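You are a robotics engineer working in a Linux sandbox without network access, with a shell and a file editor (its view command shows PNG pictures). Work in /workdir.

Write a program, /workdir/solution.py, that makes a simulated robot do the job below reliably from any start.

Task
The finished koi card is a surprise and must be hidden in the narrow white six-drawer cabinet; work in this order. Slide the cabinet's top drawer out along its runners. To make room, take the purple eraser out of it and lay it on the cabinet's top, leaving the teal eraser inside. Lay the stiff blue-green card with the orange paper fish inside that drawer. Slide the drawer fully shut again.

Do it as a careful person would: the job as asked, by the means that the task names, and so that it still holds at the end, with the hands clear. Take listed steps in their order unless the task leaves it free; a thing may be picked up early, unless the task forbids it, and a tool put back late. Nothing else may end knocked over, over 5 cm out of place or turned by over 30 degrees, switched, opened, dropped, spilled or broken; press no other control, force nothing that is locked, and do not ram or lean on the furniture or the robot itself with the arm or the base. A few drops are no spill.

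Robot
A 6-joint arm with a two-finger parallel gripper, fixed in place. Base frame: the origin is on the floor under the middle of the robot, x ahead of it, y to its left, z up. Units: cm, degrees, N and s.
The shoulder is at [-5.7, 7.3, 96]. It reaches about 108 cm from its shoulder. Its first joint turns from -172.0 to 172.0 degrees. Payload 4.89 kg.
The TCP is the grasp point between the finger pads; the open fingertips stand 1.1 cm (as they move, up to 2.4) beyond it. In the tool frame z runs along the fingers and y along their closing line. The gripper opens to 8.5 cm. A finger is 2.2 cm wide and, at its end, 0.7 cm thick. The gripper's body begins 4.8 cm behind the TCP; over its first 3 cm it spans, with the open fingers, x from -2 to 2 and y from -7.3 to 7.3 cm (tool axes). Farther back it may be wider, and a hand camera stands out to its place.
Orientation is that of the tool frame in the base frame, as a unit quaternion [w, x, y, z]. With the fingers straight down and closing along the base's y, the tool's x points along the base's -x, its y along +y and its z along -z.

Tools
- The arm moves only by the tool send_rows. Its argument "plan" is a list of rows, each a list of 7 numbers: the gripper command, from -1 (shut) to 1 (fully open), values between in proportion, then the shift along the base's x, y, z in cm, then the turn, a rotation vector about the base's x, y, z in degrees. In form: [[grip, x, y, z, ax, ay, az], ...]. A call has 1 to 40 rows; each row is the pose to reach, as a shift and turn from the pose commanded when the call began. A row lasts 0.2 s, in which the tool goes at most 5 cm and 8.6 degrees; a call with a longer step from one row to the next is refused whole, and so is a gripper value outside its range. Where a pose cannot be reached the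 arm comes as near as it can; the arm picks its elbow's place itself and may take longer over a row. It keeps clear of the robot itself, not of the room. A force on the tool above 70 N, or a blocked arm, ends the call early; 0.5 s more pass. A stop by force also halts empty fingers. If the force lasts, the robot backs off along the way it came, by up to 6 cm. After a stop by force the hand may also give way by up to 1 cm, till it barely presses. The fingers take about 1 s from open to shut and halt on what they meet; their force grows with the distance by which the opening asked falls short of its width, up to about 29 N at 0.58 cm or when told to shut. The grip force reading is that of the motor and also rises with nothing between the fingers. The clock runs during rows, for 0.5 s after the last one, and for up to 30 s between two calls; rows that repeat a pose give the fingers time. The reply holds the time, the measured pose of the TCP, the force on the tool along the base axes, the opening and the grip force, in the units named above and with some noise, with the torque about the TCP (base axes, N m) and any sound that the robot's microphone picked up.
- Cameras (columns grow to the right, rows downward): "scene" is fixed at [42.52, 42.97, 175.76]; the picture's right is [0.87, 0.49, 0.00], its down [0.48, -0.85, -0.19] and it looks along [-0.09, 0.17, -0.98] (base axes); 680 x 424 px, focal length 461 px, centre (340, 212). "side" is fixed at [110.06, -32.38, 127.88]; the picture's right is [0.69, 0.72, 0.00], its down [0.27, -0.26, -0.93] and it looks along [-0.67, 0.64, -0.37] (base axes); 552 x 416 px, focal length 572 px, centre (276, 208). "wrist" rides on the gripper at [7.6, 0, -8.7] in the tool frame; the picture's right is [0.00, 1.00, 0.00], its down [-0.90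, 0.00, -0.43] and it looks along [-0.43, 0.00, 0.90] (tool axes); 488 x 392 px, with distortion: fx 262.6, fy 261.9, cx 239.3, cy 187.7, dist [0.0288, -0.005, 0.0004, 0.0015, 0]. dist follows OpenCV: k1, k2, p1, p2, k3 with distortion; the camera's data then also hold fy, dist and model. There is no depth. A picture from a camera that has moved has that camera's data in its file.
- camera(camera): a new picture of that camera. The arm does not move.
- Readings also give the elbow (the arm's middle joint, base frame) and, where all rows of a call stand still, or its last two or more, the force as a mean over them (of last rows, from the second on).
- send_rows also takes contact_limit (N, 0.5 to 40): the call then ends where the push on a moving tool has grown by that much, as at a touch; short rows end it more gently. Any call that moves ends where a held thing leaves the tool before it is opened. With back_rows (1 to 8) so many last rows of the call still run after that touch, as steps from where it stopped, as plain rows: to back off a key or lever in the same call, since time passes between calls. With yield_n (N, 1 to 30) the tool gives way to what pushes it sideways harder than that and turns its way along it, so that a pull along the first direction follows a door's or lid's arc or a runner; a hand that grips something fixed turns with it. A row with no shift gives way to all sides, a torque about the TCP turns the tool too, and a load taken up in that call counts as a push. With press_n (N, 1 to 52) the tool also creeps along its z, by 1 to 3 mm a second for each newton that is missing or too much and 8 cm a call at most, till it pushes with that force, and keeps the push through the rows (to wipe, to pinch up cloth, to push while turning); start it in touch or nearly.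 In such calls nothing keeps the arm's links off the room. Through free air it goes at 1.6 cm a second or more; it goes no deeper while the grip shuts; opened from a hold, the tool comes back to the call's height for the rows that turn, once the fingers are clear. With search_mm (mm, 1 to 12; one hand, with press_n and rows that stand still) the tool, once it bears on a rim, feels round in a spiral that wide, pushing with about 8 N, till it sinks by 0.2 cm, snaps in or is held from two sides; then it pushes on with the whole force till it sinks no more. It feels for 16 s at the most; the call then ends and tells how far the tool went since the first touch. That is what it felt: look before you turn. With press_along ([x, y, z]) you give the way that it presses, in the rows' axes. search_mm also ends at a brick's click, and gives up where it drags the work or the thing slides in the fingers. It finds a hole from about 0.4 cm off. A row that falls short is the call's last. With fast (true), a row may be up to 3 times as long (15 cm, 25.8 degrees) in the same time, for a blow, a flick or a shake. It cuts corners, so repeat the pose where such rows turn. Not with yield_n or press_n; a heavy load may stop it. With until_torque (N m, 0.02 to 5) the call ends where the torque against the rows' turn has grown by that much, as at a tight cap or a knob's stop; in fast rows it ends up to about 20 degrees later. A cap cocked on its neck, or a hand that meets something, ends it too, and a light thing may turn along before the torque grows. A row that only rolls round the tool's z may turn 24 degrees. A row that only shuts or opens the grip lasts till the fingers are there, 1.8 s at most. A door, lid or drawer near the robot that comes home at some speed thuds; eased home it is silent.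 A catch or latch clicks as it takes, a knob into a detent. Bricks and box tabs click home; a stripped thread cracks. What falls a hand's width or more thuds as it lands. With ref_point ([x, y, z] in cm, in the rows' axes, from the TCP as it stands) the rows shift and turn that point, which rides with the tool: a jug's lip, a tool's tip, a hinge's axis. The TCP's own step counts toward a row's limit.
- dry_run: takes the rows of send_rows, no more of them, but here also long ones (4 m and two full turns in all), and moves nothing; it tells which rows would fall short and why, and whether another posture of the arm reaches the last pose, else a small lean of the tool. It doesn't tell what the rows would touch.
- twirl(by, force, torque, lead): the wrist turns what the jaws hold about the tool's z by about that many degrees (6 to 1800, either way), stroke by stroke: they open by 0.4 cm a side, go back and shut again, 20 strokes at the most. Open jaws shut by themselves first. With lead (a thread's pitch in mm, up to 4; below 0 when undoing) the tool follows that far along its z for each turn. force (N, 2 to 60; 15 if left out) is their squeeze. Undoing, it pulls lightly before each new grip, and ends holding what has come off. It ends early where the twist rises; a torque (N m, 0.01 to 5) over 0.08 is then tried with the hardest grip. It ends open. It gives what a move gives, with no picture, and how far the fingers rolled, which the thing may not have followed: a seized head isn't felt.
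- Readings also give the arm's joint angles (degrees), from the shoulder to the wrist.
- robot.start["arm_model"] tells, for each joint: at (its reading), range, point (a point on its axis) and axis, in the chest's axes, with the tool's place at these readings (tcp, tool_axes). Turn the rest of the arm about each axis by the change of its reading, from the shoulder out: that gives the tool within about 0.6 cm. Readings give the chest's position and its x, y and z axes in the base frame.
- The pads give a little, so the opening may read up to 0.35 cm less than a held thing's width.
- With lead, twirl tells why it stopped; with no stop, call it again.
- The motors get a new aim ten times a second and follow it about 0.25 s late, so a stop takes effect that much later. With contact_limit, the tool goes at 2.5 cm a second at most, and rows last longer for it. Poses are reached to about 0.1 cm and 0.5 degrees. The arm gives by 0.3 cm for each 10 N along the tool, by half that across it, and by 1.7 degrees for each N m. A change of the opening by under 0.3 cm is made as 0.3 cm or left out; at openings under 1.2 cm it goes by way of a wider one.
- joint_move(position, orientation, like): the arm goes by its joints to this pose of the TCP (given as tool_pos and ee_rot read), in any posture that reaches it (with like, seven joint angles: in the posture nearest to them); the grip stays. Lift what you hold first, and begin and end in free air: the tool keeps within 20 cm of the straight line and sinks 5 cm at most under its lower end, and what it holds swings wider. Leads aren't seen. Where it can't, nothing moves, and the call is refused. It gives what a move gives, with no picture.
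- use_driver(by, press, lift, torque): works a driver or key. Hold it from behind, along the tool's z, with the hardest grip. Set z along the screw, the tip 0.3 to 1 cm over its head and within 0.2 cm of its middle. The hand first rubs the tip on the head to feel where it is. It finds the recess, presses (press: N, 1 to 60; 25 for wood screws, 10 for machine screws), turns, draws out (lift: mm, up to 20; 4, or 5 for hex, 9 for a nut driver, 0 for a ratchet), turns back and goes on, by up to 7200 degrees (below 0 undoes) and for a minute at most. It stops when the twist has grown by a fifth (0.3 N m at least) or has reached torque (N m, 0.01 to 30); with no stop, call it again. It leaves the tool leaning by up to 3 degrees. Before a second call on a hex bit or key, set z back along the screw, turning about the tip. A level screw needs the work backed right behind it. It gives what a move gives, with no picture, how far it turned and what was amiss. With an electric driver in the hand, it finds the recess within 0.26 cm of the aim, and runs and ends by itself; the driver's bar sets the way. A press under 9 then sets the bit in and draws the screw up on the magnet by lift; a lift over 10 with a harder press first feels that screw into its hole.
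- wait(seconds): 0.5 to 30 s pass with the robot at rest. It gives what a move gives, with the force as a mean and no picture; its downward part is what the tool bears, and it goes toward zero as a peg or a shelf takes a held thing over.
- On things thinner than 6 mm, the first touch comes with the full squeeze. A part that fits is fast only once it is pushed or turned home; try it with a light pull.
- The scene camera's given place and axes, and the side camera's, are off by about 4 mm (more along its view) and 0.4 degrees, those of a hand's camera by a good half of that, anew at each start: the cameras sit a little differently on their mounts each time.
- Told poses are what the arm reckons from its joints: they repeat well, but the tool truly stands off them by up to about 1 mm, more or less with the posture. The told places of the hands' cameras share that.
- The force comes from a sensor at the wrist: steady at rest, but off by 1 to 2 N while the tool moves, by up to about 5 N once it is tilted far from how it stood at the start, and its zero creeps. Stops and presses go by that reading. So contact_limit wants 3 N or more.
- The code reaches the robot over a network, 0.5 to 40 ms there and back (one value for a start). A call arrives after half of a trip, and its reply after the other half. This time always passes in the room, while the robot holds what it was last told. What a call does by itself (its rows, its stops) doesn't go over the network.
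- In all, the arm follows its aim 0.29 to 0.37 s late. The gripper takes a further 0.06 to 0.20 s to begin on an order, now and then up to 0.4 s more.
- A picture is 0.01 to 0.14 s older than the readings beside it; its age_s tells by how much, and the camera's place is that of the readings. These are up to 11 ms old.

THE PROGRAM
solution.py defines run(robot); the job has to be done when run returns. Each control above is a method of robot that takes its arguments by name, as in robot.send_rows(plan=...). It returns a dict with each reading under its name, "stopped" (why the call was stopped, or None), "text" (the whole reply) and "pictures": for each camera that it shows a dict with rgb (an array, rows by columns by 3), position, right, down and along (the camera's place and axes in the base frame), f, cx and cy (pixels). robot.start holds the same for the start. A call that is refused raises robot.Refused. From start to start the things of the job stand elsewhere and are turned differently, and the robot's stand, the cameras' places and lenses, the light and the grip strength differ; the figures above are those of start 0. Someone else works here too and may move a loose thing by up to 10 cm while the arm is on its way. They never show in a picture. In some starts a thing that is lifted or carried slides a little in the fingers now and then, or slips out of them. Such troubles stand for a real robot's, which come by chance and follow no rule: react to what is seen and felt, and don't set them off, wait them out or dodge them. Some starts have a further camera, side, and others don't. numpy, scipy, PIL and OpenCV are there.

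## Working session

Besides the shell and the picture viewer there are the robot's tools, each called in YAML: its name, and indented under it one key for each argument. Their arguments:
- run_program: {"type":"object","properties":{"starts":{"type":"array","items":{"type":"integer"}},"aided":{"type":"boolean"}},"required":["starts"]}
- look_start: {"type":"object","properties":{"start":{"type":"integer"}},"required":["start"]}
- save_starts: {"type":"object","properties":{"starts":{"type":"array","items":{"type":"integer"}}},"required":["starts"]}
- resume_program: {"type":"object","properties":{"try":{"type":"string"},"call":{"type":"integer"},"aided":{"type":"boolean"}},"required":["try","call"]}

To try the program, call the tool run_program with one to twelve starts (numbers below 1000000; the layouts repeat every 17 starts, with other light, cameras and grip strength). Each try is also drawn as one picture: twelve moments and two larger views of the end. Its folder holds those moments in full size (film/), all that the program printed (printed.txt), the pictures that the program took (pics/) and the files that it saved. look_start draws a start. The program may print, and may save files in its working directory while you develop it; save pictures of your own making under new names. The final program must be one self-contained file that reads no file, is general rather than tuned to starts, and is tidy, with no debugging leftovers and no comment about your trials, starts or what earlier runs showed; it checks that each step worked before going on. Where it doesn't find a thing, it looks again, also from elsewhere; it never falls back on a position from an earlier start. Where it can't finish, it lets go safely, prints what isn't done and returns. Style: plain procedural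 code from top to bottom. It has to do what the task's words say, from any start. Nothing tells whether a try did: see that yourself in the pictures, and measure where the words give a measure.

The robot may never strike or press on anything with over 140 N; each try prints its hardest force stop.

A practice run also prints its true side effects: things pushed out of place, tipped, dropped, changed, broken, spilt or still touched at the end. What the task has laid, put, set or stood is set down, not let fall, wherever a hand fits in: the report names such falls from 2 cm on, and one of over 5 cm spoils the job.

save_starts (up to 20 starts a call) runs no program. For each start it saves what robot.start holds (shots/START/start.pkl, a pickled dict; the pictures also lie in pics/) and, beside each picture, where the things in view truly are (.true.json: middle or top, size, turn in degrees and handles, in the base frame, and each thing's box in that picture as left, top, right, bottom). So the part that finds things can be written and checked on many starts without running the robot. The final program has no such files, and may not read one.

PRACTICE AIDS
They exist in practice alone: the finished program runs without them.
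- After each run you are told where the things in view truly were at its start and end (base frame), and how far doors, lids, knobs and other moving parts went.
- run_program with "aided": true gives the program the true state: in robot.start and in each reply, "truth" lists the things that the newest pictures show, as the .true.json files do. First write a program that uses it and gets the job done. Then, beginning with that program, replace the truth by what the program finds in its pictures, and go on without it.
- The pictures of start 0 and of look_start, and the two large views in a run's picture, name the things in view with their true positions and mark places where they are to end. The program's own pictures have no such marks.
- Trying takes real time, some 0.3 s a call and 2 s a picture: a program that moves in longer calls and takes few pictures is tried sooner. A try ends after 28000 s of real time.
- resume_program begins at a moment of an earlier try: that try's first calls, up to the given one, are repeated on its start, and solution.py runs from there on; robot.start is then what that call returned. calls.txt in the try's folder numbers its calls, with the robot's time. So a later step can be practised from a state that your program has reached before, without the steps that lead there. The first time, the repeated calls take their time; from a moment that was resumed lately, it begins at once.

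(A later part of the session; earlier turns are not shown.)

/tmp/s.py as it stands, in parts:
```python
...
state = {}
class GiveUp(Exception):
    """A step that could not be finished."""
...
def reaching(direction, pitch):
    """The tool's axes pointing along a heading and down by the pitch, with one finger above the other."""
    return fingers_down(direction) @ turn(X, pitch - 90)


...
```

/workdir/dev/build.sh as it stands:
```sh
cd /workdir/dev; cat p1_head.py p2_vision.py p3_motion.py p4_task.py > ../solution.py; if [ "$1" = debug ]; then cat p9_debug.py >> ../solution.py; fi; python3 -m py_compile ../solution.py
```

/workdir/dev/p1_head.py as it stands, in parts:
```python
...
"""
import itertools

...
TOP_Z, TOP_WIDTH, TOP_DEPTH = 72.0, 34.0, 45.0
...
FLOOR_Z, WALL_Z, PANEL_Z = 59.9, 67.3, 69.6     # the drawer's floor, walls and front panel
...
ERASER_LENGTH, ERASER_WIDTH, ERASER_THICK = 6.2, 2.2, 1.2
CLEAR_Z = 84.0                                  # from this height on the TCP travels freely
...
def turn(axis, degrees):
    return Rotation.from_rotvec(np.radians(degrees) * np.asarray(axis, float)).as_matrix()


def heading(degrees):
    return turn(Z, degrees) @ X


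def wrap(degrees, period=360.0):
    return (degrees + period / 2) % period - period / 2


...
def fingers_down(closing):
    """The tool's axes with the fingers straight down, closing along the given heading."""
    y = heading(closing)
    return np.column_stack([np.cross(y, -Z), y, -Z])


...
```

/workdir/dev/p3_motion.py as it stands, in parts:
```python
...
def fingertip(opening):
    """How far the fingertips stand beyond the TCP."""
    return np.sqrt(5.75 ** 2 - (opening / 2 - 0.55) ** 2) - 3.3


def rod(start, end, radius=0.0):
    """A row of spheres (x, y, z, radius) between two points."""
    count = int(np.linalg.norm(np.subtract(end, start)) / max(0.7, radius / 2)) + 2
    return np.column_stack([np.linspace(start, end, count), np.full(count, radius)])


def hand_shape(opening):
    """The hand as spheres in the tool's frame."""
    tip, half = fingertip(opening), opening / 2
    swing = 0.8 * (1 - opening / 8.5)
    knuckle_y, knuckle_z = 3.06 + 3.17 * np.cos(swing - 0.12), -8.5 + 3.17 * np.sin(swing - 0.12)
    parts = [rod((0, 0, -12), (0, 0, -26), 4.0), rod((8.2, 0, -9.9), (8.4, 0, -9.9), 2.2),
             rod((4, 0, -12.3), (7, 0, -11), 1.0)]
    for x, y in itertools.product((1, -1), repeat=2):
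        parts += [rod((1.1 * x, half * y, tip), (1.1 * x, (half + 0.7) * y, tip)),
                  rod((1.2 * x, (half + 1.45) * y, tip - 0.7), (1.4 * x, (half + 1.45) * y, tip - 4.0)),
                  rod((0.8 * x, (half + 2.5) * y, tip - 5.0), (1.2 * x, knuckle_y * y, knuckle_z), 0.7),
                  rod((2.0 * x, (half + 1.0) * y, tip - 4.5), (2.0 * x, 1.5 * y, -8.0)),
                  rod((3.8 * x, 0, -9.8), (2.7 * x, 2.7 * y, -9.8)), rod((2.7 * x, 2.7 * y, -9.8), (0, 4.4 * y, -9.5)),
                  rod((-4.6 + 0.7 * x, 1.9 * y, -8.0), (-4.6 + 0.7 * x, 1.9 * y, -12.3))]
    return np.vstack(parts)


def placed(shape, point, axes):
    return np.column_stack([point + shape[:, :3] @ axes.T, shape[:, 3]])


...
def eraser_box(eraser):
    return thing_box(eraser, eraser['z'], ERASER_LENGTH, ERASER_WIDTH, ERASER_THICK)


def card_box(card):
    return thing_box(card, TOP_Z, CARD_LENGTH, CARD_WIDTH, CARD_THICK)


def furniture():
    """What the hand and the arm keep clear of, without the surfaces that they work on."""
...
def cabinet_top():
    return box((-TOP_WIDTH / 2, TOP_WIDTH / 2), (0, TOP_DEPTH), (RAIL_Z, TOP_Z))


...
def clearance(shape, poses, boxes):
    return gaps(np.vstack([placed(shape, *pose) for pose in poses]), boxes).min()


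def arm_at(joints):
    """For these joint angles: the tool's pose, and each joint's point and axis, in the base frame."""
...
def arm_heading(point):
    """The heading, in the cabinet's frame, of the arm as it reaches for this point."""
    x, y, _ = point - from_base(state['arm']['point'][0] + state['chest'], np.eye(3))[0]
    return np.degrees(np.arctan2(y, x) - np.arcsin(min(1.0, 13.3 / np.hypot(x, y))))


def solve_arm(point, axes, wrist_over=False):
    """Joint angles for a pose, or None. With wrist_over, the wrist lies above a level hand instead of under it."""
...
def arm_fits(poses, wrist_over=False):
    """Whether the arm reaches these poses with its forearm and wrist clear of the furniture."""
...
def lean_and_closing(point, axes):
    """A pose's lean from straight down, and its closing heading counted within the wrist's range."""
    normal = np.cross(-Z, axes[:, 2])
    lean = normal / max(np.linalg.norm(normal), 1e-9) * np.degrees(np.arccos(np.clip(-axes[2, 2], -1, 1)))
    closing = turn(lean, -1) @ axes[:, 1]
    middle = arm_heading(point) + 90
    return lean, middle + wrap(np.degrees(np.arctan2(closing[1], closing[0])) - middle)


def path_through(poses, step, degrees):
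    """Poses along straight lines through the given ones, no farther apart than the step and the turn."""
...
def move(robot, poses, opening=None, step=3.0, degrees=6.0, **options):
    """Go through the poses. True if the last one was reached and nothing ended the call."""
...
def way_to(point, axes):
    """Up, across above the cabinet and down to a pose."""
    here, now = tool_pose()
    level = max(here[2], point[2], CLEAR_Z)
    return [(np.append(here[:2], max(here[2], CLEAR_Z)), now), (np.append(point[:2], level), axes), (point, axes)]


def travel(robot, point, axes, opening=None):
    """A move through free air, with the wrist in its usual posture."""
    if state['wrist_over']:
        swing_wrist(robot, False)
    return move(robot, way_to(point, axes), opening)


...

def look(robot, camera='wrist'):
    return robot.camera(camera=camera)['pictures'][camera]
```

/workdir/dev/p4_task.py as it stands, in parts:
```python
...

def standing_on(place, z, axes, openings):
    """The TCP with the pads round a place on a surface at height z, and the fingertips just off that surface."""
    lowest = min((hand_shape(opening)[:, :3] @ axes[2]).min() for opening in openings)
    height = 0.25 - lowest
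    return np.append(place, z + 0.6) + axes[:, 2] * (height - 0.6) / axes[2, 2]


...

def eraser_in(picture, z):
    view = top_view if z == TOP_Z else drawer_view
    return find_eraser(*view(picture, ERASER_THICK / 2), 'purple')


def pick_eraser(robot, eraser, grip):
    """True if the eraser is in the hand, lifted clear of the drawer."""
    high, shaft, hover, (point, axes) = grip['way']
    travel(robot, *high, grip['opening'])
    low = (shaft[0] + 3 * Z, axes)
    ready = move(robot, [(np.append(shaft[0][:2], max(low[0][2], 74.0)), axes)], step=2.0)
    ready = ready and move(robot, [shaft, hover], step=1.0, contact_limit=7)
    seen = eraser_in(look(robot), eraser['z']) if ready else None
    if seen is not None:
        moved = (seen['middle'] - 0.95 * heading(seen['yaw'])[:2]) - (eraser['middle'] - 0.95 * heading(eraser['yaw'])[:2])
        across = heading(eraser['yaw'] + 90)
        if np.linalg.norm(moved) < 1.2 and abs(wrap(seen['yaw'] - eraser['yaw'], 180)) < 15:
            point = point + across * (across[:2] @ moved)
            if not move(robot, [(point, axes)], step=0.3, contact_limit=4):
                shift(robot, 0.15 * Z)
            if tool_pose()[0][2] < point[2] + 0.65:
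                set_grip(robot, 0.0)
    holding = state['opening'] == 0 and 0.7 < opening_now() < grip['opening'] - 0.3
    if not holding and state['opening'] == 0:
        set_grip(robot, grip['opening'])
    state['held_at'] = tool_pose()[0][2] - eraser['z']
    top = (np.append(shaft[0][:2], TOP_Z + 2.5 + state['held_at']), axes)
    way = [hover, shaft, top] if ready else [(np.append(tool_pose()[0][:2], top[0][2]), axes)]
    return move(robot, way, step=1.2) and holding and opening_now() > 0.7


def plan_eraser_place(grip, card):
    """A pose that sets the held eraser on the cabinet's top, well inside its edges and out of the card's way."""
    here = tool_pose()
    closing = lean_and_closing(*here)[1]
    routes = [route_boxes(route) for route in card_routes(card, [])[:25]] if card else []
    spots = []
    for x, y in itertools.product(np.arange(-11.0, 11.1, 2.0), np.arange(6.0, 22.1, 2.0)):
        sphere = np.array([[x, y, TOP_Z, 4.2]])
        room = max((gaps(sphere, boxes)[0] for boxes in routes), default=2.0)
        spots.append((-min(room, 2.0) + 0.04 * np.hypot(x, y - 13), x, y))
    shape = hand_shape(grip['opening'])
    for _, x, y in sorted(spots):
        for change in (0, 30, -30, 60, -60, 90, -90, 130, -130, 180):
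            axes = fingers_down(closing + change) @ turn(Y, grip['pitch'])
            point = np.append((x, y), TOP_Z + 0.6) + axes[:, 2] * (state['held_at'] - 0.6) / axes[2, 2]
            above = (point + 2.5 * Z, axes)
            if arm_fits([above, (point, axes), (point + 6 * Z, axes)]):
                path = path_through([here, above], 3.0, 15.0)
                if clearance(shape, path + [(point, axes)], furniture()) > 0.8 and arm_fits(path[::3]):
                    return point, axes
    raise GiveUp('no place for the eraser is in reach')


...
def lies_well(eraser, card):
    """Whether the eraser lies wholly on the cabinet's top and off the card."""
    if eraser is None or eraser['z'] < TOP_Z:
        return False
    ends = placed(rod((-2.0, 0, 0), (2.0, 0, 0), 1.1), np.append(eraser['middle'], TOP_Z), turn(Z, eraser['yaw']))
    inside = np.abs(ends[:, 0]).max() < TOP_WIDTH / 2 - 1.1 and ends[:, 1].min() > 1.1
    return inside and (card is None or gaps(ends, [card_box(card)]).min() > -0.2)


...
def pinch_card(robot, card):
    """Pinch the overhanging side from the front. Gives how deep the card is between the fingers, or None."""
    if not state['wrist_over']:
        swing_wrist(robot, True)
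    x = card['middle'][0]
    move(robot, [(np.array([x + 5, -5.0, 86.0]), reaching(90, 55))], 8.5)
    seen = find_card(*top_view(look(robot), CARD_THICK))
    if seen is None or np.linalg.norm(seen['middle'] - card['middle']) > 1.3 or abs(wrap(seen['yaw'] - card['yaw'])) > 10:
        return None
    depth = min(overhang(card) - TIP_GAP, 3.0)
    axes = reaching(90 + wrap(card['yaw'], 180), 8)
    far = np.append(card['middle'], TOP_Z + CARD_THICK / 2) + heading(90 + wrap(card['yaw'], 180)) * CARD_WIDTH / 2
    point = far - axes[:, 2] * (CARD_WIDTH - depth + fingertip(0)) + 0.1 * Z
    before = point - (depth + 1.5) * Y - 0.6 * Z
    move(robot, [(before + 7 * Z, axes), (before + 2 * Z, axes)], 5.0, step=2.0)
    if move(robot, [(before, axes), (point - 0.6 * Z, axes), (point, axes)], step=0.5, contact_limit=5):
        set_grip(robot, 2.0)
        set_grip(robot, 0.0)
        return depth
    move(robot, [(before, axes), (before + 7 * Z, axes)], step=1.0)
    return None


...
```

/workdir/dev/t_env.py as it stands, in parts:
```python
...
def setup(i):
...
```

View /workdir/runs/011_start6/film.png

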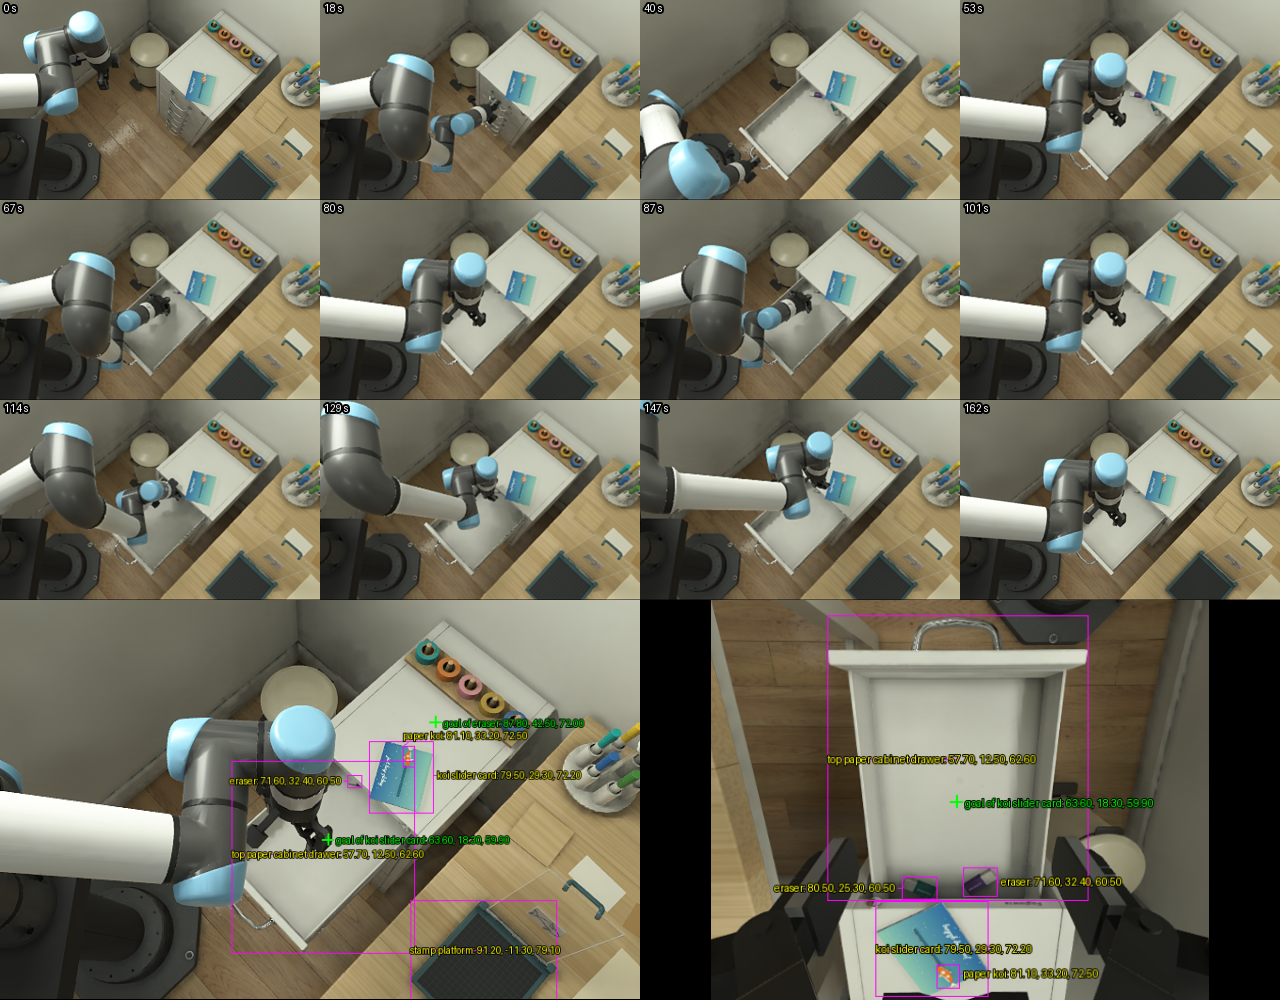

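```bash
cd /workdir; cat dev/t_env.py; cat dev/t_plan.py | head -50; python3 - <<'E'
import pickle,glob,sys
sys.path.insert(0,'dev')
exec(open('/workdir/dev/t_env.py').read())
for i in range(17):
    c,p,t=setup(i); print(i,state['origin'].round(0),round(np.degrees(np.arctan2(state['axes'][1,0],state['axes'][0,0]))),'card',np.round(c['middle'],1),round(c['yaw']),'purple',np.round(p['middle'],1),round(p['yaw']),'teal',np.round(t['middle'],1),round(t['yaw']))
E
```

```text
import sys,pickle,json,time
exec(''.join(open(f'/workdir/dev/{n}.py').read() for n in ['p1_head','p2_vision','p3_motion']))
import os
if os.path.exists('/workdir/dev/p4_task.py'): exec(open('/workdir/dev/p4_task.py').read())
np.set_printoptions(precision=2,suppress=True,linewidth=200)
def truth(i):
    d={}
    for c in ['scene','wrist','side']:
        for t in json.load(open(f'/workdir/shots/{i}/pics/000_{c}.true.json'))['things']: d[t['name']]=t
    return d
def setup(i):
    s=pickle.load(open(f'/workdir/shots/{i}/start.pkl','rb')); T=truth(i)
    yaw=T['paper cabinet top']['yaw']; o=np.array(T['paper cabinet top']['top'])*[1,1,0]-22.5*heading(yaw+90)
    state.update(origin=o,axes=turn(Z,yaw),drawer=36.3,reading=s,opening=8.5,wrist_over=False,chest=np.array(s['chest position']),arm={k:np.array(v,float) for k,v in s['arm_model'].items()})
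    k=T['koi slider card']
    card={'middle':from_base(np.array(k['centre']),np.eye(3))[0][:2],'yaw':wrap(k['yaw']+180-yaw),'fish':4.4}
    r=pickle.load(open(f'/workdir/data/drawer_{i}.pkl','rb')); now=[t for t in r['truth'] if t['name']=='top paper cabinet drawer'][0]['now']
    E=[{'middle':from_base(np.array(t['centre']),np.eye(3))[0][:2]+[0,now-36.3],'yaw':wrap(t['yaw']-yaw),'z':FLOOR_Z} for t in r['truth'] if t['name']=='eraser']
    return card,E[0],E[1]
exec(open('/workdir/dev/t_env.py').read())
in_reach=lambda r,p: True
def setpose(p,a):
    p,a=to_base(p,a); x,y,z,w=Rotation.from_matrix(a).as_quat(); state['reading']={'tool_pos':p,'ee_rot':[w,x,y,z]}
if __name__=='__main__':
  for i in range(17):
    card,pu,te=setup(i); state.update(card=card,teal=te); setpose(np.array([0,-21,94.]),fingers_down(180))
    pt=pickle.load(open(f'/workdir/data/top_{i}.pkl','rb'))['pictures']['wrist']
    t=time.time(); g=plan_eraser_grip(None,pu,[eraser_box(te),card_box(card)]); t1=time.time()-t
    line=f"{i} shut {drawer_seen_out(pt):.1f} fish {find_card(*top_view(pt,.35))['fish']:.1f} grip {t1:.1f}s "
    if g is None: print(line,'NONE'); continue
    line+=f"w{g['opening']} p{g['pitch']} c{lean_and_closing(*g['way'][3])[1]:.0f} gap {clearance(hand_shape(g['opening']),path_through(g['way'],1,5),furniture()+[cabinet_top()]):.1f}"
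    state['held_at']=g['way'][3][0][2]-FLOOR_Z; setpose(np.append(g['way'][0][0][:2],TOP_Z+2.5+state['held_at']),g['way'][0][1])
    t=time.time(); p,a=plan_eraser_place(g,card); line+=f" | place {time.time()-t:.1f}s {p[:2]} card {card['middle']} {card['yaw']:.0f}"
    er={'middle':p[:2],'yaw':lean_and_closing(p,a)[1]+90,'z':TOP_Z}
    t=time.time(); R=card_routes(card,[eraser_box(er)])[0]; po=plan_press(card,R[:-1])
    line+=f" x{R[-1,0]} gap {gaps(np.vstack([card_outline(q) for q in R]),[eraser_box(er)]).min():.1f} press {time.time()-t:.1f}s "+('NONE' if po is None else f"tilt {np.linalg.norm(lean_and_closing(*po[0])[0]):.0f}")
    t=time.time(); L=plan_laying(2.8); line+=f" | lay {time.time()-t:.1f}s {L[0][0]} {L[0][1][:,2]}"
    print(line)
0 [32. 75.  0.] 0 card [9.1 6.7] 145 purple [ -3.9 -13.1] 37 teal [ 2.3 -3.8] -25
1 [32. 70.  0.] 0 card [-4.  15.1] 56 purple [  8.8 -23.4] -15 teal [7.  0.7] -25
2 [37. 70.  0.] 0 card [5.7 5.8] -84 purple [  9.6 -23.6] 168 teal [ 3.2 -3.9] -25
3 [32. 65.  0.] 0 card [-4.2 19.2] 110 purple [-2.7 -9.4] 164 teal [ 7.  -7.1] -25
4 [32. 70.  0.] 0 card [-10.2  15.5] -178 purple [ -9.2 -23.6] -167 teal [ 3.9 -3.9] -25
5 [37. 70.  0.] 0 card [-2.7 15.5] 177 purple [ -1.8 -27.9] -150 teal [-1.1 -3.9] -25
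6 [72. 27.  0.] -45 card [3.5 7.3] 118 purple [-4.3  0.9] -144 teal [7.  2.2] -25
7 [27. 70.  0.] 0 card [9.7 8. ] 63 purple [ -4.  -25.4] 121 teal [7.  0.6] -26
8 [32. 70.  0.] 0 card [-6.4  8.8] -13 purple [ -6.7 -24.2] 173 teal [-1.1 -3.9] -26
9 [32. 75.  0.] 0 card [5.1 9.8] -79 purple [ -3.4 -12.1] -142 teal [ 7.  -7.7] -25
10 [32. 75.  0.] 0 card [-0.1 17.3] 26 purple [  5.8 -20. ] 101 teal [ 2.7 -3.9] -26
11 [32. 75.  0.] 0 card [11.2 19.1] 115 purple [ -1.  -17.2] -180 teal [ 2.8 -3.9] -25
12 [27. 65.  0.] 0 card [-4.9  7.6] 76 purple [  8.3 -17.1] -28 teal [ 1.7 -3.9] -25
13 [32. 70.  0.] 0 card [-1.3  6.4] 113 purple [  1.9 -24.4] 16 teal [ 0.8 -3.9] -25
14 [37. 70.  0.] 0 card [ 3.8 11.9] -113 purple [ -7.2 -22. ] 165 teal [ 1.6 -3.9] -26
15 [32. 75.  0.] 0 card [ 0.4 14.4] -170 purple [  1. -13.] -49 teal [ 7.  -0.7] -25
16 [32. 65.  0.] 0 card [10.8  6.1] -180 purple [ -4.1 -16.4] 144 teal [ 7.  -8.4] -25
```

```bash
cd /workdir; python3 - <<'E'
p='dev/p4_task.py'; s=open(p).read()
a=s.index('def standing_on'); b=s.index('def eraser_in(')
s=s[:a]+'''def pads_round(place, z, axes, opening, width):
    """The TCP with the pads' lowest part round a place on a surface at height z, and the tips just off that surface."""
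    height = 0.25 - min((hand_shape(each)[:, :3] @ axes[2]).min() for each in (opening, width))
    pad = np.array([(x, 0, fingertip(width) - back) for x in np.linspace(-1.1, 1.1, 9) for back in np.linspace(0, 2, 9)])
    pad = pad @ axes.T
    low = pad[pad[:, 2] < max(ERASER_THICK - height, pad[:, 2].min() + 0.1)]
    return np.append(place - low[:, :2].mean(0), z + height)


def eraser_grips():
    """Ways to grip an eraser, the plainest first. Closing and offset count from the eraser's long axis."""
    grips = []
    for closing, pitch in itertools.product(range(0, 360, 15), (0, 12, -12, 24, -24, 35, -35, 44, -44, 53, -53, 62, -62)):
        skew = abs(wrap(closing - 90, 180))
        across = skew <= 30
        openings = (4.6, 3.6) if skew <= 15 else (5.6, 4.6) if across else (8.3, 7.2)
        for offset, roll, opening in itertools.product((0, 1, -1, 1.8, -1.8) if across else (0,),
                                                       (0, 10, -10) if across else (0, 4, -4), openings):
            cost = min(skew / 12, 4) + abs(offset) + abs(pitch) / 16 + abs(roll) / 4 + 2 * (opening != openings[0])
            grips.append({'cost': cost, 'closing': closing, 'offset': offset, 'pitch': pitch, 'roll': roll,
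                          'opening': opening, 'width': ERASER_WIDTH if skew <= 60 else ERASER_LENGTH,
                          'firm': across and abs(pitch) <= 35})
    return sorted(grips, key=lambda grip: grip['cost'])


def plan_eraser_grip(robot, eraser, others):
    """The plainest grip that leaves the hand room, with its way down to the eraser; None if there is none."""
    boxes = furniture() + [cabinet_top()] * (eraser['z'] < TOP_Z) + others
    body = rod((-2.2, 0, 0.6), (2.2, 0, 0.6), 1.1)
    body = placed(body, np.append(eraser['middle'], eraser['z']), turn(Z, eraser['yaw']))
    options = []
    for grip in eraser_grips():
        axes = fingers_down(eraser['yaw'] + grip['closing']) @ turn(X, grip['roll']) @ turn(Y, grip['pitch'])
        place = eraser['middle'] + grip['offset'] * heading(eraser['yaw'])[:2]
        point = pads_round(place, eraser['z'], axes, grip['opening'], grip['width'])
        shape = hand_shape(grip['opening'])
        if clearance(shape, [(point, axes)], boxes) < 0.1 or clearance(shape, [(point, axes)], [eraser_box(eraser)]) < 0.45:
            continue
        held = np.column_stack([(body[:, :3] - point) @ axes, body[:, 3]])
        hover = point + axes[:, 2] * 1.8 / axes[2, 2]
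        inward = np.zeros(3)
        if eraser['z'] < TOP_Z:
            inward[:2] = np.clip(place, (-6, 10 - state['drawer']), (6, -11)) - place
        for shaft in (hover, hover + inward / 2, hover + inward):
            way = [(np.append(shaft[:2], CLEAR_Z), axes), (shaft, axes), (hover, axes), (point, axes)]
            path = path_through(way, 1.2, 10)
            room = min(clearance(shape, path, boxes), clearance(held, path[:-2], boxes) + 0.3)
            if room > 0.1:
                options.append(dict(grip, cost=grip['cost'] + 12 * max(0.0, 1.2 - room), way=way, room=room))
            if room > 1.2:
                break
        if sum(option['cost'] < grip['cost'] - 4 for option in options) >= 12:
            break
    options = [dict(option, over=over, cost=option['cost'] + 4 * over) for option in options for over in (False, True)]
    for grip in sorted(options, key=lambda option: option['cost'])[:150]:
        way = grip['way']
        if arm_fits(way[::-1], grip['over']) and (grip['over'] or in_reach(robot, way_to(*way[0]) + way[1:])):
            return grip
    return None


'''+s[b:]
open(p,'w').write(s)
p='dev/p3_motion.py'; s=open(p).read()
s=s.replace('''def hand_shape(opening):''','''@functools.cache
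def hand_shape(opening):''')
s=s.replace('''parts += [rod((1.1 * x, half * y, tip), (1.1 * x, (half + 0.7) * y, tip)),''','''parts += [rod((1.1 * x, half * y, tip), (1.1 * x, (half + 0.7) * y, tip)),
                  rod((0, half * y, tip), (0.6 * x, half * y, tip)),
                  rod((1.1 * x, half * y, tip - 0.6), (1.1 * x, half * y, tip - 1.8)),''')
open(p,'w').write(s)
p='dev/p1_head.py'; s=open(p).read()
s=s.replace('import itertools','import functools\nimport itertools')
open(p,'w').write(s)
E
cat > dev/t_cover.py <<'E'
exec(open('/workdir/dev/t_env.py').read())
in_reach=lambda r,p: True
from multiprocessing import Pool
def f(a):
    i,x,y,yaw,cardy=a
    card,pu,te=setup(i)
    e={'middle':np.array([x,y]),'yaw':yaw,'z':FLOOR_Z}
    c=np.abs(np.array([[3.1,1.1],[3.1,-1.1]])@turn(Z,yaw)[:2,:2].T).max(0)
    if abs(x)+c[0]>13 or y+c[1]>4.9 or y-c[1]<-34.3: return '     .      '
    t=time.time()
    g=plan_eraser_grip(None,e,[card_box({'middle':np.array([x,cardy]),'yaw':0})])
    if g is None: return f'--NONE--{time.time()-t:3.0f}s'
    return f"{'O' if g['over'] else 'F' if g['firm'] else 'w'}{abs(wrap(g['closing']-90,180)):2.0f}/{abs(g['pitch']):2d}/{g['room']:3.1f} {time.time()-t:1.0f}s"[:12].ljust(12)
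if __name__=='__main__':
    i=int(sys.argv[1]); cardy=float(sys.argv[2])
    with Pool(os.cpu_count()) as P:
        for y in map(float,sys.argv[3].split(',')):
            for x in (-10,-7,0,7,10):
                print(f'{y:5.1f} {x:3d} ',' | '.join(P.map(f,[(i,x,y,yaw,cardy) for yaw in range(0,180,30)])),flush=True)
E
nproc; OMP_NUM_THREADS=1 OPENBLAS_NUM_THREADS=1 timeout 560 python3 dev/t_cover.py 6 10 2.5,1,-2,-5,-20,-31
```

```text
2
  2.5 -10       .       |      .       |      .       |      .       |      .       |      .      
  2.5  -7  O75/62/0.2 2 |      .       |      .       |      .       |      .       |      .      
  2.5   0  w90/44/1.1 4 |      .       |      .       |      .       |      .       |      .      
  2.5   7  O75/62/0.2 2 |      .       |      .       |      .       |      .       |      .      
  2.5  10       .       |      .       |      .       |      .       |      .       |      .      
  1.0 -10       .       |      .       | --NONE--  2s | --NONE--  2s | w15/62/1.3 6 |      .      
  1.0  -7  w45/62/0.3 4 | w90/44/0.2 3 | w30/44/1.1 5 | w15/44/1.4 8 | F15/35/1.3 9 | w15/62/1.4 8
  1.0   0  w90/35/1.1 5 | w60/35/1.4 8 | F15/35/1.4 1 | F 0/35/1.4 8 | w15/44/1.4 1 | w60/35/1.4 8
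  1.0   7  O60/62/1.1 4 | O15/62/1.2 8 | F15/35/1.3 8 | F15/35/1.4 7 | O60/62/1.1 4 | O90/62/0.9 3
  1.0  10       .       |      .       | O15/62/1.2 7 | --NONE--  2s | --NONE--  2s |      .      
 -2.0 -10       .       |      .       | w90/62/0.3 3 | w60/62/0.6 3 | w30/62/1.5 8 |      .      
 -2.0  -7  w30/62/1.2 6 | w75/53/1.7 5 | w75/53/1.7 6 | F30/35/1.6 8 | F 0/35/1.7 9 | w 0/62/1.2 1
 -2.0   0  w90/35/1.2 7 | F30/35/1.7 1 | F 0/35/1.7 1 | F 0/35/3.0 8 | F 0/35/1.7 1 | F30/35/1.7 1
 -2.0   7  w60/35/1.0 7 | F30/35/1.6 9 | F 0/35/1.7 8 | F30/35/1.6 8 | F30/35/1.2 6 | w90/35/1.2 5
 -2.0  10       .       |      .       | O30/62/1.5 8 | O60/62/0.5 3 | O90/62/0.2 3 |      .      
 -5.0 -10       .       |      .       | w75/53/0.7 3 | w75/53/0.7 3 | w30/62/1.5 9 |      .      
 -5.0  -7  w45/24/1.4 1 | w75/24/1.4 7 | F 0/12/1.3 7 | F 0/12/1.3 9 | F 0/24/1.5 5 | F15/24/1.8 7
 -5.0   0  w60/12/1.3 9 | F15/24/1.8 8 | F 0/12/1.3 6 | F 0/12/1.8 6 | F 0/12/1.3 6 | F15/24/1.8 8
 -5.0   7  w45/24/1.4 1 | F15/24/1.8 7 | F 0/24/1.5 5 | F 0/12/1.3 8 | w75/24/1.4 7 | w75/24/1.4 7
 -5.0  10       .       |      .       | F30/35/0.9 9 | O75/62/1.2 3 | O75/62/1.2 3 |      .      
-20.0 -10       .       |      .       | w60/12/1.5 9 | w90/12/1.9 5 | w60/12/1.5 8 |      .      
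-20.0  -7  F 0/ 0/3.0 4 | F 0/ 0/1.8 5 | F 0/24/1.5 7 | F 0/ 0/1.4 9 | F 0/24/1.5 7 | F 0/ 0/1.8 5
-20.0   0  F 0/ 0/4.7 4 | F 0/ 0/5.5 4 | F 0/ 0/5.4 5 | F 0/ 0/4.4 5 | F 0/ 0/5.4 5 | F 0/ 0/5.5 4
-20.0   7  F 0/ 0/3.0 4 | F 0/ 0/1.8 5 | F 0/24/1.5 7 | F 0/ 0/1.4 9 | F 0/24/1.5 7 | F 0/ 0/1.8 5
-20.0  10       .       |      .       | w60/12/1.5 7 | w90/12/1.9 4 | w60/12/1.5 8 |      .      
-31.0 -10       .       |      .       | w15/62/1.2 6 | --NONE--  2s | --NONE--  2s |      .      
-31.0  -7  w60/62/0.6 3 | F30/24/1.2 9 | F 0/24/1.3 8 | F 0/24/1.1 8 | F15/12/0.9 6 | F30/12/0.3 3
-31.0   0  w90/ 0/1.3 4 | w60/ 0/1.3 7 | F 0/24/1.3 8 | F 0/35/1.6 1 | F 0/24/1.3 8 | w60/ 0/1.3 7
-31.0   7  w60/62/0.9 3 | F30/12/0.3 2 | F15/12/0.9 5 | F 0/24/1.1 8 | F 0/24/1.3 8 | F30/24/1.2 9
-31.0  10       .       |      .       | --NONE--  2s | --NONE--  2s | w15/62/1.3 7 |      .      
```

```bash
cd /workdir; python3 - <<'E'
p='dev/p4_task.py'; s=open(p).read()
a=s.index('def eraser_grips'); b=s.index('def eraser_in(')
s=s[:a]+'''def eraser_grips():
    """Ways to grip an eraser, the plainest first. Closing and offset count from the eraser's long axis."""
    grips = []
    for closing, pitch in itertools.product(range(0, 360, 15), (0, 12, -12, 24, -24, 35, -35, 44, -44, 53, -53, 62, -62)):
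        skew = abs(wrap(closing - 90, 180))
        openings = (4.6, 3.6) if skew <= 15 else (5.6, 4.6) if skew <= 30 else (8.3, 7.2)
        offsets, rolls = ((0, 1, -1, 1.8, -1.8), (0, 10, -10)) if skew <= 30 else ((0,), (0, 4, -4))
        for offset, roll, opening in itertools.product(offsets, rolls, openings):
            cost = min(skew / 12, 5) + abs(offset) + abs(pitch) / 16 + abs(roll) / 4 + 2 * (opening != openings[0])
            grips.append({'cost': cost, 'closing': closing, 'offset': offset, 'pitch': pitch, 'roll': roll,
                          'opening': opening, 'width': ERASER_WIDTH if skew <= 60 else ERASER_LENGTH})
    return sorted(grips, key=lambda grip: grip['cost'])


def ways_down(eraser, grip, boxes):
    """The free ways down to the eraser with this grip, straight or by way of the drawer's middle, and their room."""
    axes = fingers_down(eraser['yaw'] + grip['closing']) @ turn(X, grip['roll']) @ turn(Y, grip['pitch'])
    place = eraser['middle'] + grip['offset'] * heading(eraser['yaw'])[:2]
    point = pads_round(place, eraser['z'], axes, grip['opening'], grip['width'])
    shape = hand_shape(grip['opening'])
    if clearance(shape, [(point, axes)], boxes) < 0.1 or clearance(shape, [(point, axes)], [eraser_box(eraser)]) < 0.45:
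        return
    body = eraser_shape(eraser)
    held = np.column_stack([(body[:, :3] - point) @ axes, body[:, 3]])
    hover = point + axes[:, 2] * 1.8 / axes[2, 2]
    inward = np.zeros(3)
    if eraser['z'] < TOP_Z:
        inward[:2] = np.clip(place, (-6, 10 - state['drawer']), (6, -11)) - place
    for shaft in (hover, hover + inward / 2, hover + inward):
        way = [(np.append(shaft[:2], CLEAR_Z), axes), (shaft, axes), (hover, axes), (point, axes)]
        path = path_through(way, 1.2, 10)
        room = min(clearance(shape, path, boxes), clearance(held, path[:-2], boxes) + 0.3)
        if room > 0.1:
            yield way, room
        if room > 1.2:
            return


def plan_eraser_grip(robot, eraser, others):
    """The plainest grip that leaves the hand and the arm room, with its way down to the eraser; or None."""
    boxes = furniture() + [cabinet_top()] * (eraser['z'] < TOP_Z) + others
    options = []
    for grip in eraser_grips() + [{'cost': np.inf}]:
        options.sort(key=lambda option: option['cost'])
        while options and options[0]['cost'] <= grip['cost']:
            best = options.pop(0)
            way = best['way']
            if arm_fits(way[::-1], best['over']) and (best['over'] or in_reach(robot, way_to(*way[0]) + way[1:])):
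                return best
        if grip['cost'] < np.inf:
            options += [dict(grip, cost=grip['cost'] + 12 * max(0.0, 1.2 - room) + 4 * over, way=way, over=over)
                        for way, room in ways_down(eraser, grip, boxes) for over in (False, True)]
    return None


'''+s[b:]
s=s.replace('''    travel(robot, *high, grip['opening'])
    low =''','''    travel(robot, *high, grip['opening'], grip['over'])
    low =''')
s=s.replace('''            if arm_fits([above, (point, axes), (point + 6 * Z, axes)]):
                path = path_through([here, above], 3.0, 15.0)
                if clearance(shape, path + [(point, axes)], furniture()) > 0.8 and arm_fits(path[::3]):''','''            if arm_fits([above, (point, axes), (point + 6 * Z, axes)], grip['over']):
                path = path_through([here, above], 3.0, 15.0)
                if clearance(shape, path + [(point, axes)], furniture()) > 0.8 and arm_fits(path[::3], grip['over']):''')
s=s.replace('''            point = np.append((x, y), TOP_Z + 0.6) + axes[:, 2] * (state['held_at'] - 0.6) / axes[2, 2]
''','''            point = pads_round(np.array([x, y]), TOP_Z, axes, grip['opening'], grip['width'])
            point[2] = TOP_Z + state['held_at']
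''')
s=s.replace('''    ends = placed(rod((-2.0, 0, 0), (2.0, 0, 0), 1.1), np.append(eraser['middle'], TOP_Z), turn(Z, eraser['yaw']))
''','''    ends = eraser_shape(eraser)
''')
s=s.replace('''    if not state['wrist_over']:
        swing_wrist(robot, True)
    x = card['middle'][0]
    move(robot, [(np.array([x + 5, -5.0, 86.0]), reaching(90, 55))], 8.5)
''','''    travel(robot, np.array([card['middle'][0] + 5, -5.0, 86.0]), reaching(90, 55), 8.5, True)
''')
open(p,'w').write(s)
p='dev/p3_motion.py'; s=open(p).read()
s=s.replace('''def card_box(card):''','''def eraser_shape(eraser):
    spheres = rod((-2.1, 0, ERASER_THICK / 2), (2.1, 0, ERASER_THICK / 2), ERASER_WIDTH / 2)
    return placed(spheres, np.append(eraser['middle'], eraser['z']), turn(Z, eraser['yaw']))


def card_box(card):''')
s=s.replace("middle = arm_heading(point) + 90\n","middle = arm_heading(point) + (270 if state['wrist_over'] else 90)\n")
a=s.index('def travel('); b=s.index('def look(')
s=s[:a]+'''def travel(robot, point, axes, opening=None, wrist_over=False):
    """A move through free air, to a pose with the wrist in the given posture."""
    if state['wrist_over'] != wrist_over:
        swing_wrist(robot, wrist_over)
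    return move(robot, way_to(point, axes), opening)


def swing_wrist(robot, over):
    """Change the wrist's posture by two moves of the joints, high above the drawer and with an empty hand."""
    point, pitches = np.array([0.0, -14.0, 98.0]), {False: 80, True: 30}
    move(robot, way_to(point, reaching(90, pitches[not over]))[:2])
    start, end = np.array(state['reading']['joint angles'], float), solve_arm(point, reaching(90, pitches[over]), over)
    if end is None:
        raise GiveUp('the wrist has no room to swing over')
    for joints in ((start + end) / 2, end):
        position, axes = arm_at(joints)[:2]
        x, y, z, w = Rotation.from_matrix(axes).as_quat()
        state['reading'] = robot.joint_move(position=position.tolist(), orientation=[w, x, y, z], like=joints.tolist())
    state['wrist_over'] = state['reading']['joint angles'][5] < 0
    if state['wrist_over'] != over:
        raise GiveUp('the wrist did not swing over')


'''+s[b:]
open(p,'w').write(s)
E
sed -i "s/'F' if g\['firm'\] else 'w'/'u'/; s/{g\['room'\]:3.1f} //; s/{time.time()-t:1.0f}s/{time.time()-t:3.1f}s/" dev/t_cover.py; OMP_NUM_THREADS=1 OPENBLAS_NUM_THREADS=1 timeout 560 python3 dev/t_cover.py 12 10 1,-20; bash dev/build.sh debug
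```

```text
  1.0 -10       .       |      .       | --NONE--  2s | --NONE--  2s | u15/62/4.7s  |      .      
  1.0  -7  u60/44/4.3s  | u90/44/3.2s  | u30/44/4.1s  | u15/44/2.5s  | u15/35/0.7s  | u15/62/4.5s 
  1.0   0  u90/35/3.3s  | u60/35/2.0s  | u15/35/0.8s  | u 0/35/0.1s  | u15/44/0.5s  | u45/44/1.2s 
  1.0   7  O60/62/4.1s  | O15/62/6.7s  | u15/35/0.6s  | u15/35/2.6s  | O60/62/4.0s  | O90/62/3.1s 
  1.0  10       .       |      .       | O15/62/6.4s  | --NONE--  2s | --NONE--  2s |      .      
-20.0 -10       .       |      .       | u60/12/1.1s  | u90/12/0.4s  | u60/12/1.0s  |      .      
-20.0  -7  u 0/ 0/0.0s  | u 0/ 0/0.0s  | u 0/24/0.2s  | u 0/ 0/0.1s  | u 0/24/0.2s  | u 0/ 0/0.0s 
-20.0   0  u 0/ 0/0.0s  | u 0/ 0/0.0s  | u 0/ 0/0.0s  | u 0/ 0/0.0s  | u 0/ 0/0.0s  | u 0/ 0/0.0s 
-20.0   7  u 0/ 0/0.0s  | u 0/ 0/0.0s  | u 0/24/0.2s  | u 0/ 0/0.1s  | u 0/24/0.2s  | u 0/ 0/0.0s 
-20.0  10       .       |      .       | u60/12/1.0s  | u90/12/0.4s  | u60/12/1.1s  |      .      
```

run_program:
  starts: [6,11,3,5,7]
  aided: true

```text
start 6: the program ran to its end; ended at 307 s after 100 calls; force stops 0; side effects: none; picture: runs/012_start6/film.png
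truly, at the start (base frame, cm): top paper cabinet drawer middle [81.3, 36.0, 62.6], slid to 0.0 (shut 0.0, open 36.5); paper cabinet top top [87.8, 42.5, 72.0], turned -45.0 degrees; koi slider card middle [79.5, 29.3, 72.2], turned -107.0 degrees; paper koi middle [81.1, 33.2, 72.5], slid to 0.0 (shut 0.0, open 8.6)
truly, at the end (base frame, cm): top paper cabinet drawer middle [81.3, 36.0, 62.6], slid to -0.0 (shut 0.0, open 36.5); eraser middle [80.6, 42.3, 72.6], turned -131.0 degrees; paper cabinet top top [87.8, 42.5, 72.0], turned -45.0 degrees; koi slider card middle [86.0, 31.4, 60.1], turned -135.0 degrees; plywood square middle [105.4, 14.8, 78.2], turned -42.0 degrees; tape roll middle [95.5, 50.2, 74.3], turned -45.0 degrees; stamp platform lid middle [99.6, -2.9, 89.4], turned to 105.0 degrees (shut -1.0, open 105.0); tape roll middle [100.0, 45.7, 74.3], turned -45.0 degrees; tape roll middle [90.9, 54.7, 74.3], turned -45.0 degrees; marker cap middle [113.8, 25.3, 91.2], turned -45.0 degrees; tape stand middle [95.5, 50.2, 74.7], turned -45.0 degrees; tape roll middle [104.5, 41.2, 74.3], turned -45.0 degrees; tape roll middle [86.4, 59.3, 74.3], turned -45.0 degrees; marker cap middle [115.0, 29.9, 91.2], turned -45.0 degrees; marker middle [113.8, 25.3, 85.8], turned -45.0 degrees
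truly, parts that move: top paper cabinet drawer slides from 0 (shut) to 365 (open) mm: 0 at the start, 0 to 362.3 on the way, -0 at the end; paper koi slides from 0 (shut) to 86 (open) mm: 0 at the start, 0 to 0.1 on the way, 0.1 at the end; stamp platform lid turns from -1 (shut) to 105 (open) degrees: 105 at the start, 105 to 105 on the way, 105 at the end; second paper cabinet drawer slides from 0 (shut) to 365 (open) mm: 0 at the start, 0 to 0 on the way, 0 at the end; third paper cabinet drawer slides from 0 (shut) to 365 (open) mm: 0 at the start, 0 to 0 on the way, 0 at the end; fourth paper cabinet drawer slides from 0 (shut) to 365 (open) mm: 0 at the start, 0 to 0 on the way, 0 at the end
Done: the eraser lies on the cabinet and the card is shut in the top drawer.

start 11: the program ran to its end; ended at 261 s after 87 calls; force stops 0; side effects: none; picture: runs/012_start11/film.png
truly, at the start (base frame, cm): top paper cabinet drawer middle [32.0, 87.9, 62.6], slid to 0.0 (shut 0.0, open 36.5); paper cabinet top top [32.0, 97.1, 72.0], turned 0.0 degrees; koi slider card middle [43.2, 93.7, 72.2], turned -65.0 degrees
truly, at the end (base frame, cm): top paper cabinet drawer middle [32.0, 87.9, 62.6], slid to -0.0 (shut 0.0, open 36.5); eraser middle [22.8, 86.5, 72.6], turned -180.0 degrees; paper cabinet top top [32.0, 97.1, 72.0], turned 0.0 degrees; koi slider card middle [38.2, 87.6, 60.1], turned -90.0 degrees; plywood square middle [64.0, 90.0, 78.2], turned 3.0 degrees; tape roll middle [32.0, 108.0, 74.3], turned 0.0 degrees; stamp platform lid middle [72.5, 73.4, 89.4], turned to 105.0 degrees (shut -1.0, open 105.0); tape roll middle [38.4, 108.0, 74.3], turned 0.0 degrees; tape roll middle [25.6, 108.0, 74.3], turned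 0.0 degrees; marker cap middle [62.6, 103.3, 91.2], turned 0.0 degrees; tape stand middle [32.0, 108.0, 74.7], turned 0.0 degrees; paper koi middle [38.5, 91.7, 60.4], slid to 0.01 (shut 0.0, open 8.6); tape roll middle [44.8, 108.0, 74.3], turned 0.0 degrees; tape roll middle [19.2, 108.0, 74.3], turned 0.0 degrees; marker cap middle [60.2, 107.5, 91.2], turned 0.0 degrees; marker middle [62.6, 103.3, 85.8], turned 0.0 degrees
truly, parts that move: top paper cabinet drawer slides from 0 (shut) to 365 (open) mm: 0 at the start, 0 to 361.9 on the way, -0 at the end; paper koi slides from 0 (shut) to 86 (open) mm: 0 at the start, 0 to 0.1 on the way, 0.1 at the end; stamp platform lid turns from -1 (shut) to 105 (open) degrees: 105 at the start, 105 to 105 on the way, 105 at the end; second paper cabinet drawer slides from 0 (shut) to 365 (open) mm: 0 at the start, 0 to 0 on the way, 0 at the end; third paper cabinet drawer slides from 0 (shut) to 365 (open) mm: 0 at the start, 0 to 0 on the way, 0 at the end; fourth paper cabinet drawer slides from 0 (shut) to 365 (open) mm: 0 at the start, 0 to 0 on the way, 0 at the end
Done: the eraser lies on the cabinet and the card is shut in the top drawer.

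start 3: the program ran to its end; ended at 258 s after 86 calls; force stops 0; side effects: none; picture: runs/012_start3/film.png
truly, at the start (base frame, cm): top paper cabinet drawer middle [32.0, 77.9, 62.6], slid to 0.0 (shut 0.0, open 36.5); paper cabinet top top [32.0, 87.1, 72.0], turned 0.0 degrees; koi slider card middle [27.8, 83.8, 72.2], turned -70.0 degrees; stamp platform middle [72.5, 51.5, 79.1], turned 0.0 degrees
truly, at the end (base frame, cm): top paper cabinet drawer middle [32.0, 77.9, 62.6], slid to -0.0 (shut 0.0, open 36.5); eraser middle [36.9, 72.4, 72.6], turned 164.0 degrees; paper cabinet top top [32.0, 87.1, 72.0], turned 0.0 degrees; koi slider card middle [39.5, 77.3, 60.1], turned -90.0 degrees; plywood square middle [64.0, 80.0, 78.2], turned 3.0 degrees; tape roll middle [32.0, 98.0, 74.3], turned 0.0 degrees; tape roll middle [25.6, 98.0, 74.3], turned 0.0 degrees; tape roll middle [38.4, 98.0, 74.3], turned 0.0 degrees; stamp platform lid middle [72.5, 63.4, 89.4], turned to 105.0 degrees (shut -1.0, open 105.0); marker cap middle [62.6, 93.3, 91.2], turned 0.0 degrees; tape stand middle [32.0, 98.0, 74.7], turned 0.0 degrees; tape roll middle [19.2, 98.0, 74.3], turned 0.0 degrees; tape roll middle [44.8, 98.0, 74.3], turned 0.0 degrees; marker cap middle [60.2, 97.5, 91.2], turned 0.0 degrees; marker middle [62.6, 93.3, 85.8], turned 0.0 degrees
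truly, parts that move: top paper cabinet drawer slides from 0 (shut) to 365 (open) mm: 0 at the start, 0 to 363.8 on the way, -0 at the end; paper koi slides from 0 (shut) to 86 (open) mm: 0 at the start, 0 to 0.2 on the way, 0.2 at the end; stamp platform lid turns from -1 (shut) to 105 (open) degrees: 105 at the start, 105 to 105 on the way, 105 at the end; second paper cabinet drawer slides from 0 (shut) to 365 (open) mm: 0 at the start, 0 to 0 on the way, 0 at the end; third paper cabinet drawer slides from 0 (shut) to 365 (open) mm: 0 at the start, 0 to 0 on the way, 0 at the end; fourth paper cabinet drawer slides from 0 (shut) to 365 (open) mm: 0 at the start, 0 to 0 on the way, 0 at the end
Done: the eraser lies on the cabinet and the card is shut in the top drawer.

start 5: the program ran to its end; ended at 258 s after 86 calls; force stops 0; side effects: none; picture: runs/012_start5/film.png
truly, at the start (base frame, cm): top paper cabinet drawer middle [37.0, 82.9, 62.6], slid to 0.0 (shut 0.0, open 36.5); paper cabinet top top [37.0, 92.1, 72.0], turned 0.0 degrees; koi slider card middle [34.3, 85.1, 72.2], turned -3.0 degrees; paper koi middle [30.2, 85.7, 72.5], slid to 0.0 (shut 0.0, open 8.6)
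truly, at the end (base frame, cm): top paper cabinet drawer middle [37.0, 82.9, 62.6], slid to -0.0 (shut 0.0, open 36.5); eraser middle [48.1, 81.2, 72.6], turned 151.0 degrees; paper cabinet top top [37.0, 92.1, 72.0], turned 0.0 degrees; koi slider card middle [44.5, 82.4, 60.1], turned -90.0 degrees; plywood square middle [69.0, 85.0, 78.2], turned 3.0 degrees; stamp platform lid middle [77.5, 68.4, 89.4], turned to 105.0 degrees (shut -1.0, open 105.0); tape roll middle [37.0, 103.0, 74.3], turned 0.0 degrees; tape roll middle [43.4, 103.0, 74.3], turned 0.0 degrees; tape roll middle [30.6, 103.0, 74.3], turned 0.0 degrees; marker cap middle [67.6, 98.3, 91.2], turned 0.0 degrees; tape stand middle [37.0, 103.0, 74.7], turned 0.0 degrees; tape roll middle [49.8, 103.0, 74.3], turned 0.0 degrees; marker cap middle [65.2, 102.5, 91.2], turned 0.0 degrees; tape roll middle [24.2, 103.0, 74.3], turned 0.0 degrees; marker middle [67.6, 98.3, 85.8], turned 0.0 degrees
truly, parts that move: top paper cabinet drawer slides from 0 (shut) to 365 (open) mm: 0 at the start, 0 to 365 on the way, -0 at the end; paper koi slides from 0 (shut) to 86 (open) mm: 0 at the start, 0 to 0.1 on the way, 0.1 at the end; stamp platform lid turns from -1 (shut) to 105 (open) degrees: 105 at the start, 105 to 105 on the way, 105 at the end; second paper cabinet drawer slides from 0 (shut) to 365 (open) mm: 0 at the start, 0 to 0 on the way, 0 at the end; third paper cabinet drawer slides from 0 (shut) to 365 (open) mm: 0 at the start, 0 to 0 on the way, 0 at the end; fourth paper cabinet drawer slides from 0 (shut) to 365 (open) mm: 0 at the start, 0 to 0 on the way, 0 at the end
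Done: the eraser lies on the cabinet and the card is shut in the top drawer.

start 7: the program ran to its end; ended at 262 s after 87 calls; force stops 0; side effects: none; picture: runs/012_start7/film.png
truly, at the start (base frame, cm): top paper cabinet drawer middle [27.0, 82.9, 62.6], slid to 0.0 (shut 0.0, open 36.5); paper cabinet top top [27.0, 92.1, 72.0], turned 0.0 degrees; koi slider card middle [36.7, 77.6, 72.2], turned -117.0 degrees
truly, at the end (base frame, cm): top paper cabinet drawer middle [27.0, 82.9, 62.6], slid to -0.0 (shut 0.0, open 36.5); eraser middle [25.8, 87.9, 72.6], turned 120.0 degrees; paper cabinet top top [27.0, 92.1, 72.0], turned 0.0 degrees; koi slider card middle [33.9, 82.8, 60.1], turned 91.0 degrees; paper koi middle [33.6, 78.7, 60.4], slid to 0.0 (shut 0.0, open 8.6); plywood square middle [59.0, 85.0, 78.2], turned 3.0 degrees; tape roll middle [27.0, 103.0, 74.3], turned 0.0 degrees; tape roll middle [20.6, 103.0, 74.3], turned 0.0 degrees; tape roll middle [33.4, 103.0, 74.3], turned 0.0 degrees; stamp platform lid middle [67.5, 68.4, 89.4], turned to 105.0 degrees (shut -1.0, open 105.0); marker cap middle [57.6, 98.3, 91.2], turned 0.0 degrees; tape stand middle [27.0, 103.0, 74.7], turned 0.0 degrees; tape roll middle [14.2, 103.0, 74.3], turned 0.0 degrees; tape roll middle [39.8, 103.0, 74.3], turned 0.0 degrees; marker cap middle [55.2, 102.5, 91.2], turned 0.0 degrees; marker middle [57.6, 98.3, 85.8], turned 0.0 degrees
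truly, parts that move: top paper cabinet drawer slides from 0 (shut) to 365 (open) mm: 0 at the start, 0 to 362.3 on the way, -0 at the end; paper koi slides from 0 (shut) to 86 (open) mm: 0 at the start, 0 to 0 on the way, 0 at the end; stamp platform lid turns from -1 (shut) to 105 (open) degrees: 105 at the start, 105 to 105 on the way, 105 at the end; second paper cabinet drawer slides from 0 (shut) to 365 (open) mm: 0 at the start, 0 to 0 on the way, 0 at the end; third paper cabinet drawer slides from 0 (shut) to 365 (open) mm: 0 at the start, 0 to 0 on the way, 0 at the end; fourth paper cabinet drawer slides from 0 (shut) to 365 (open) mm: 0 at the start, 0 to 0 on the way, 0 at the end
Done: the eraser lies on the cabinet and the card is shut in the top drawer.
```

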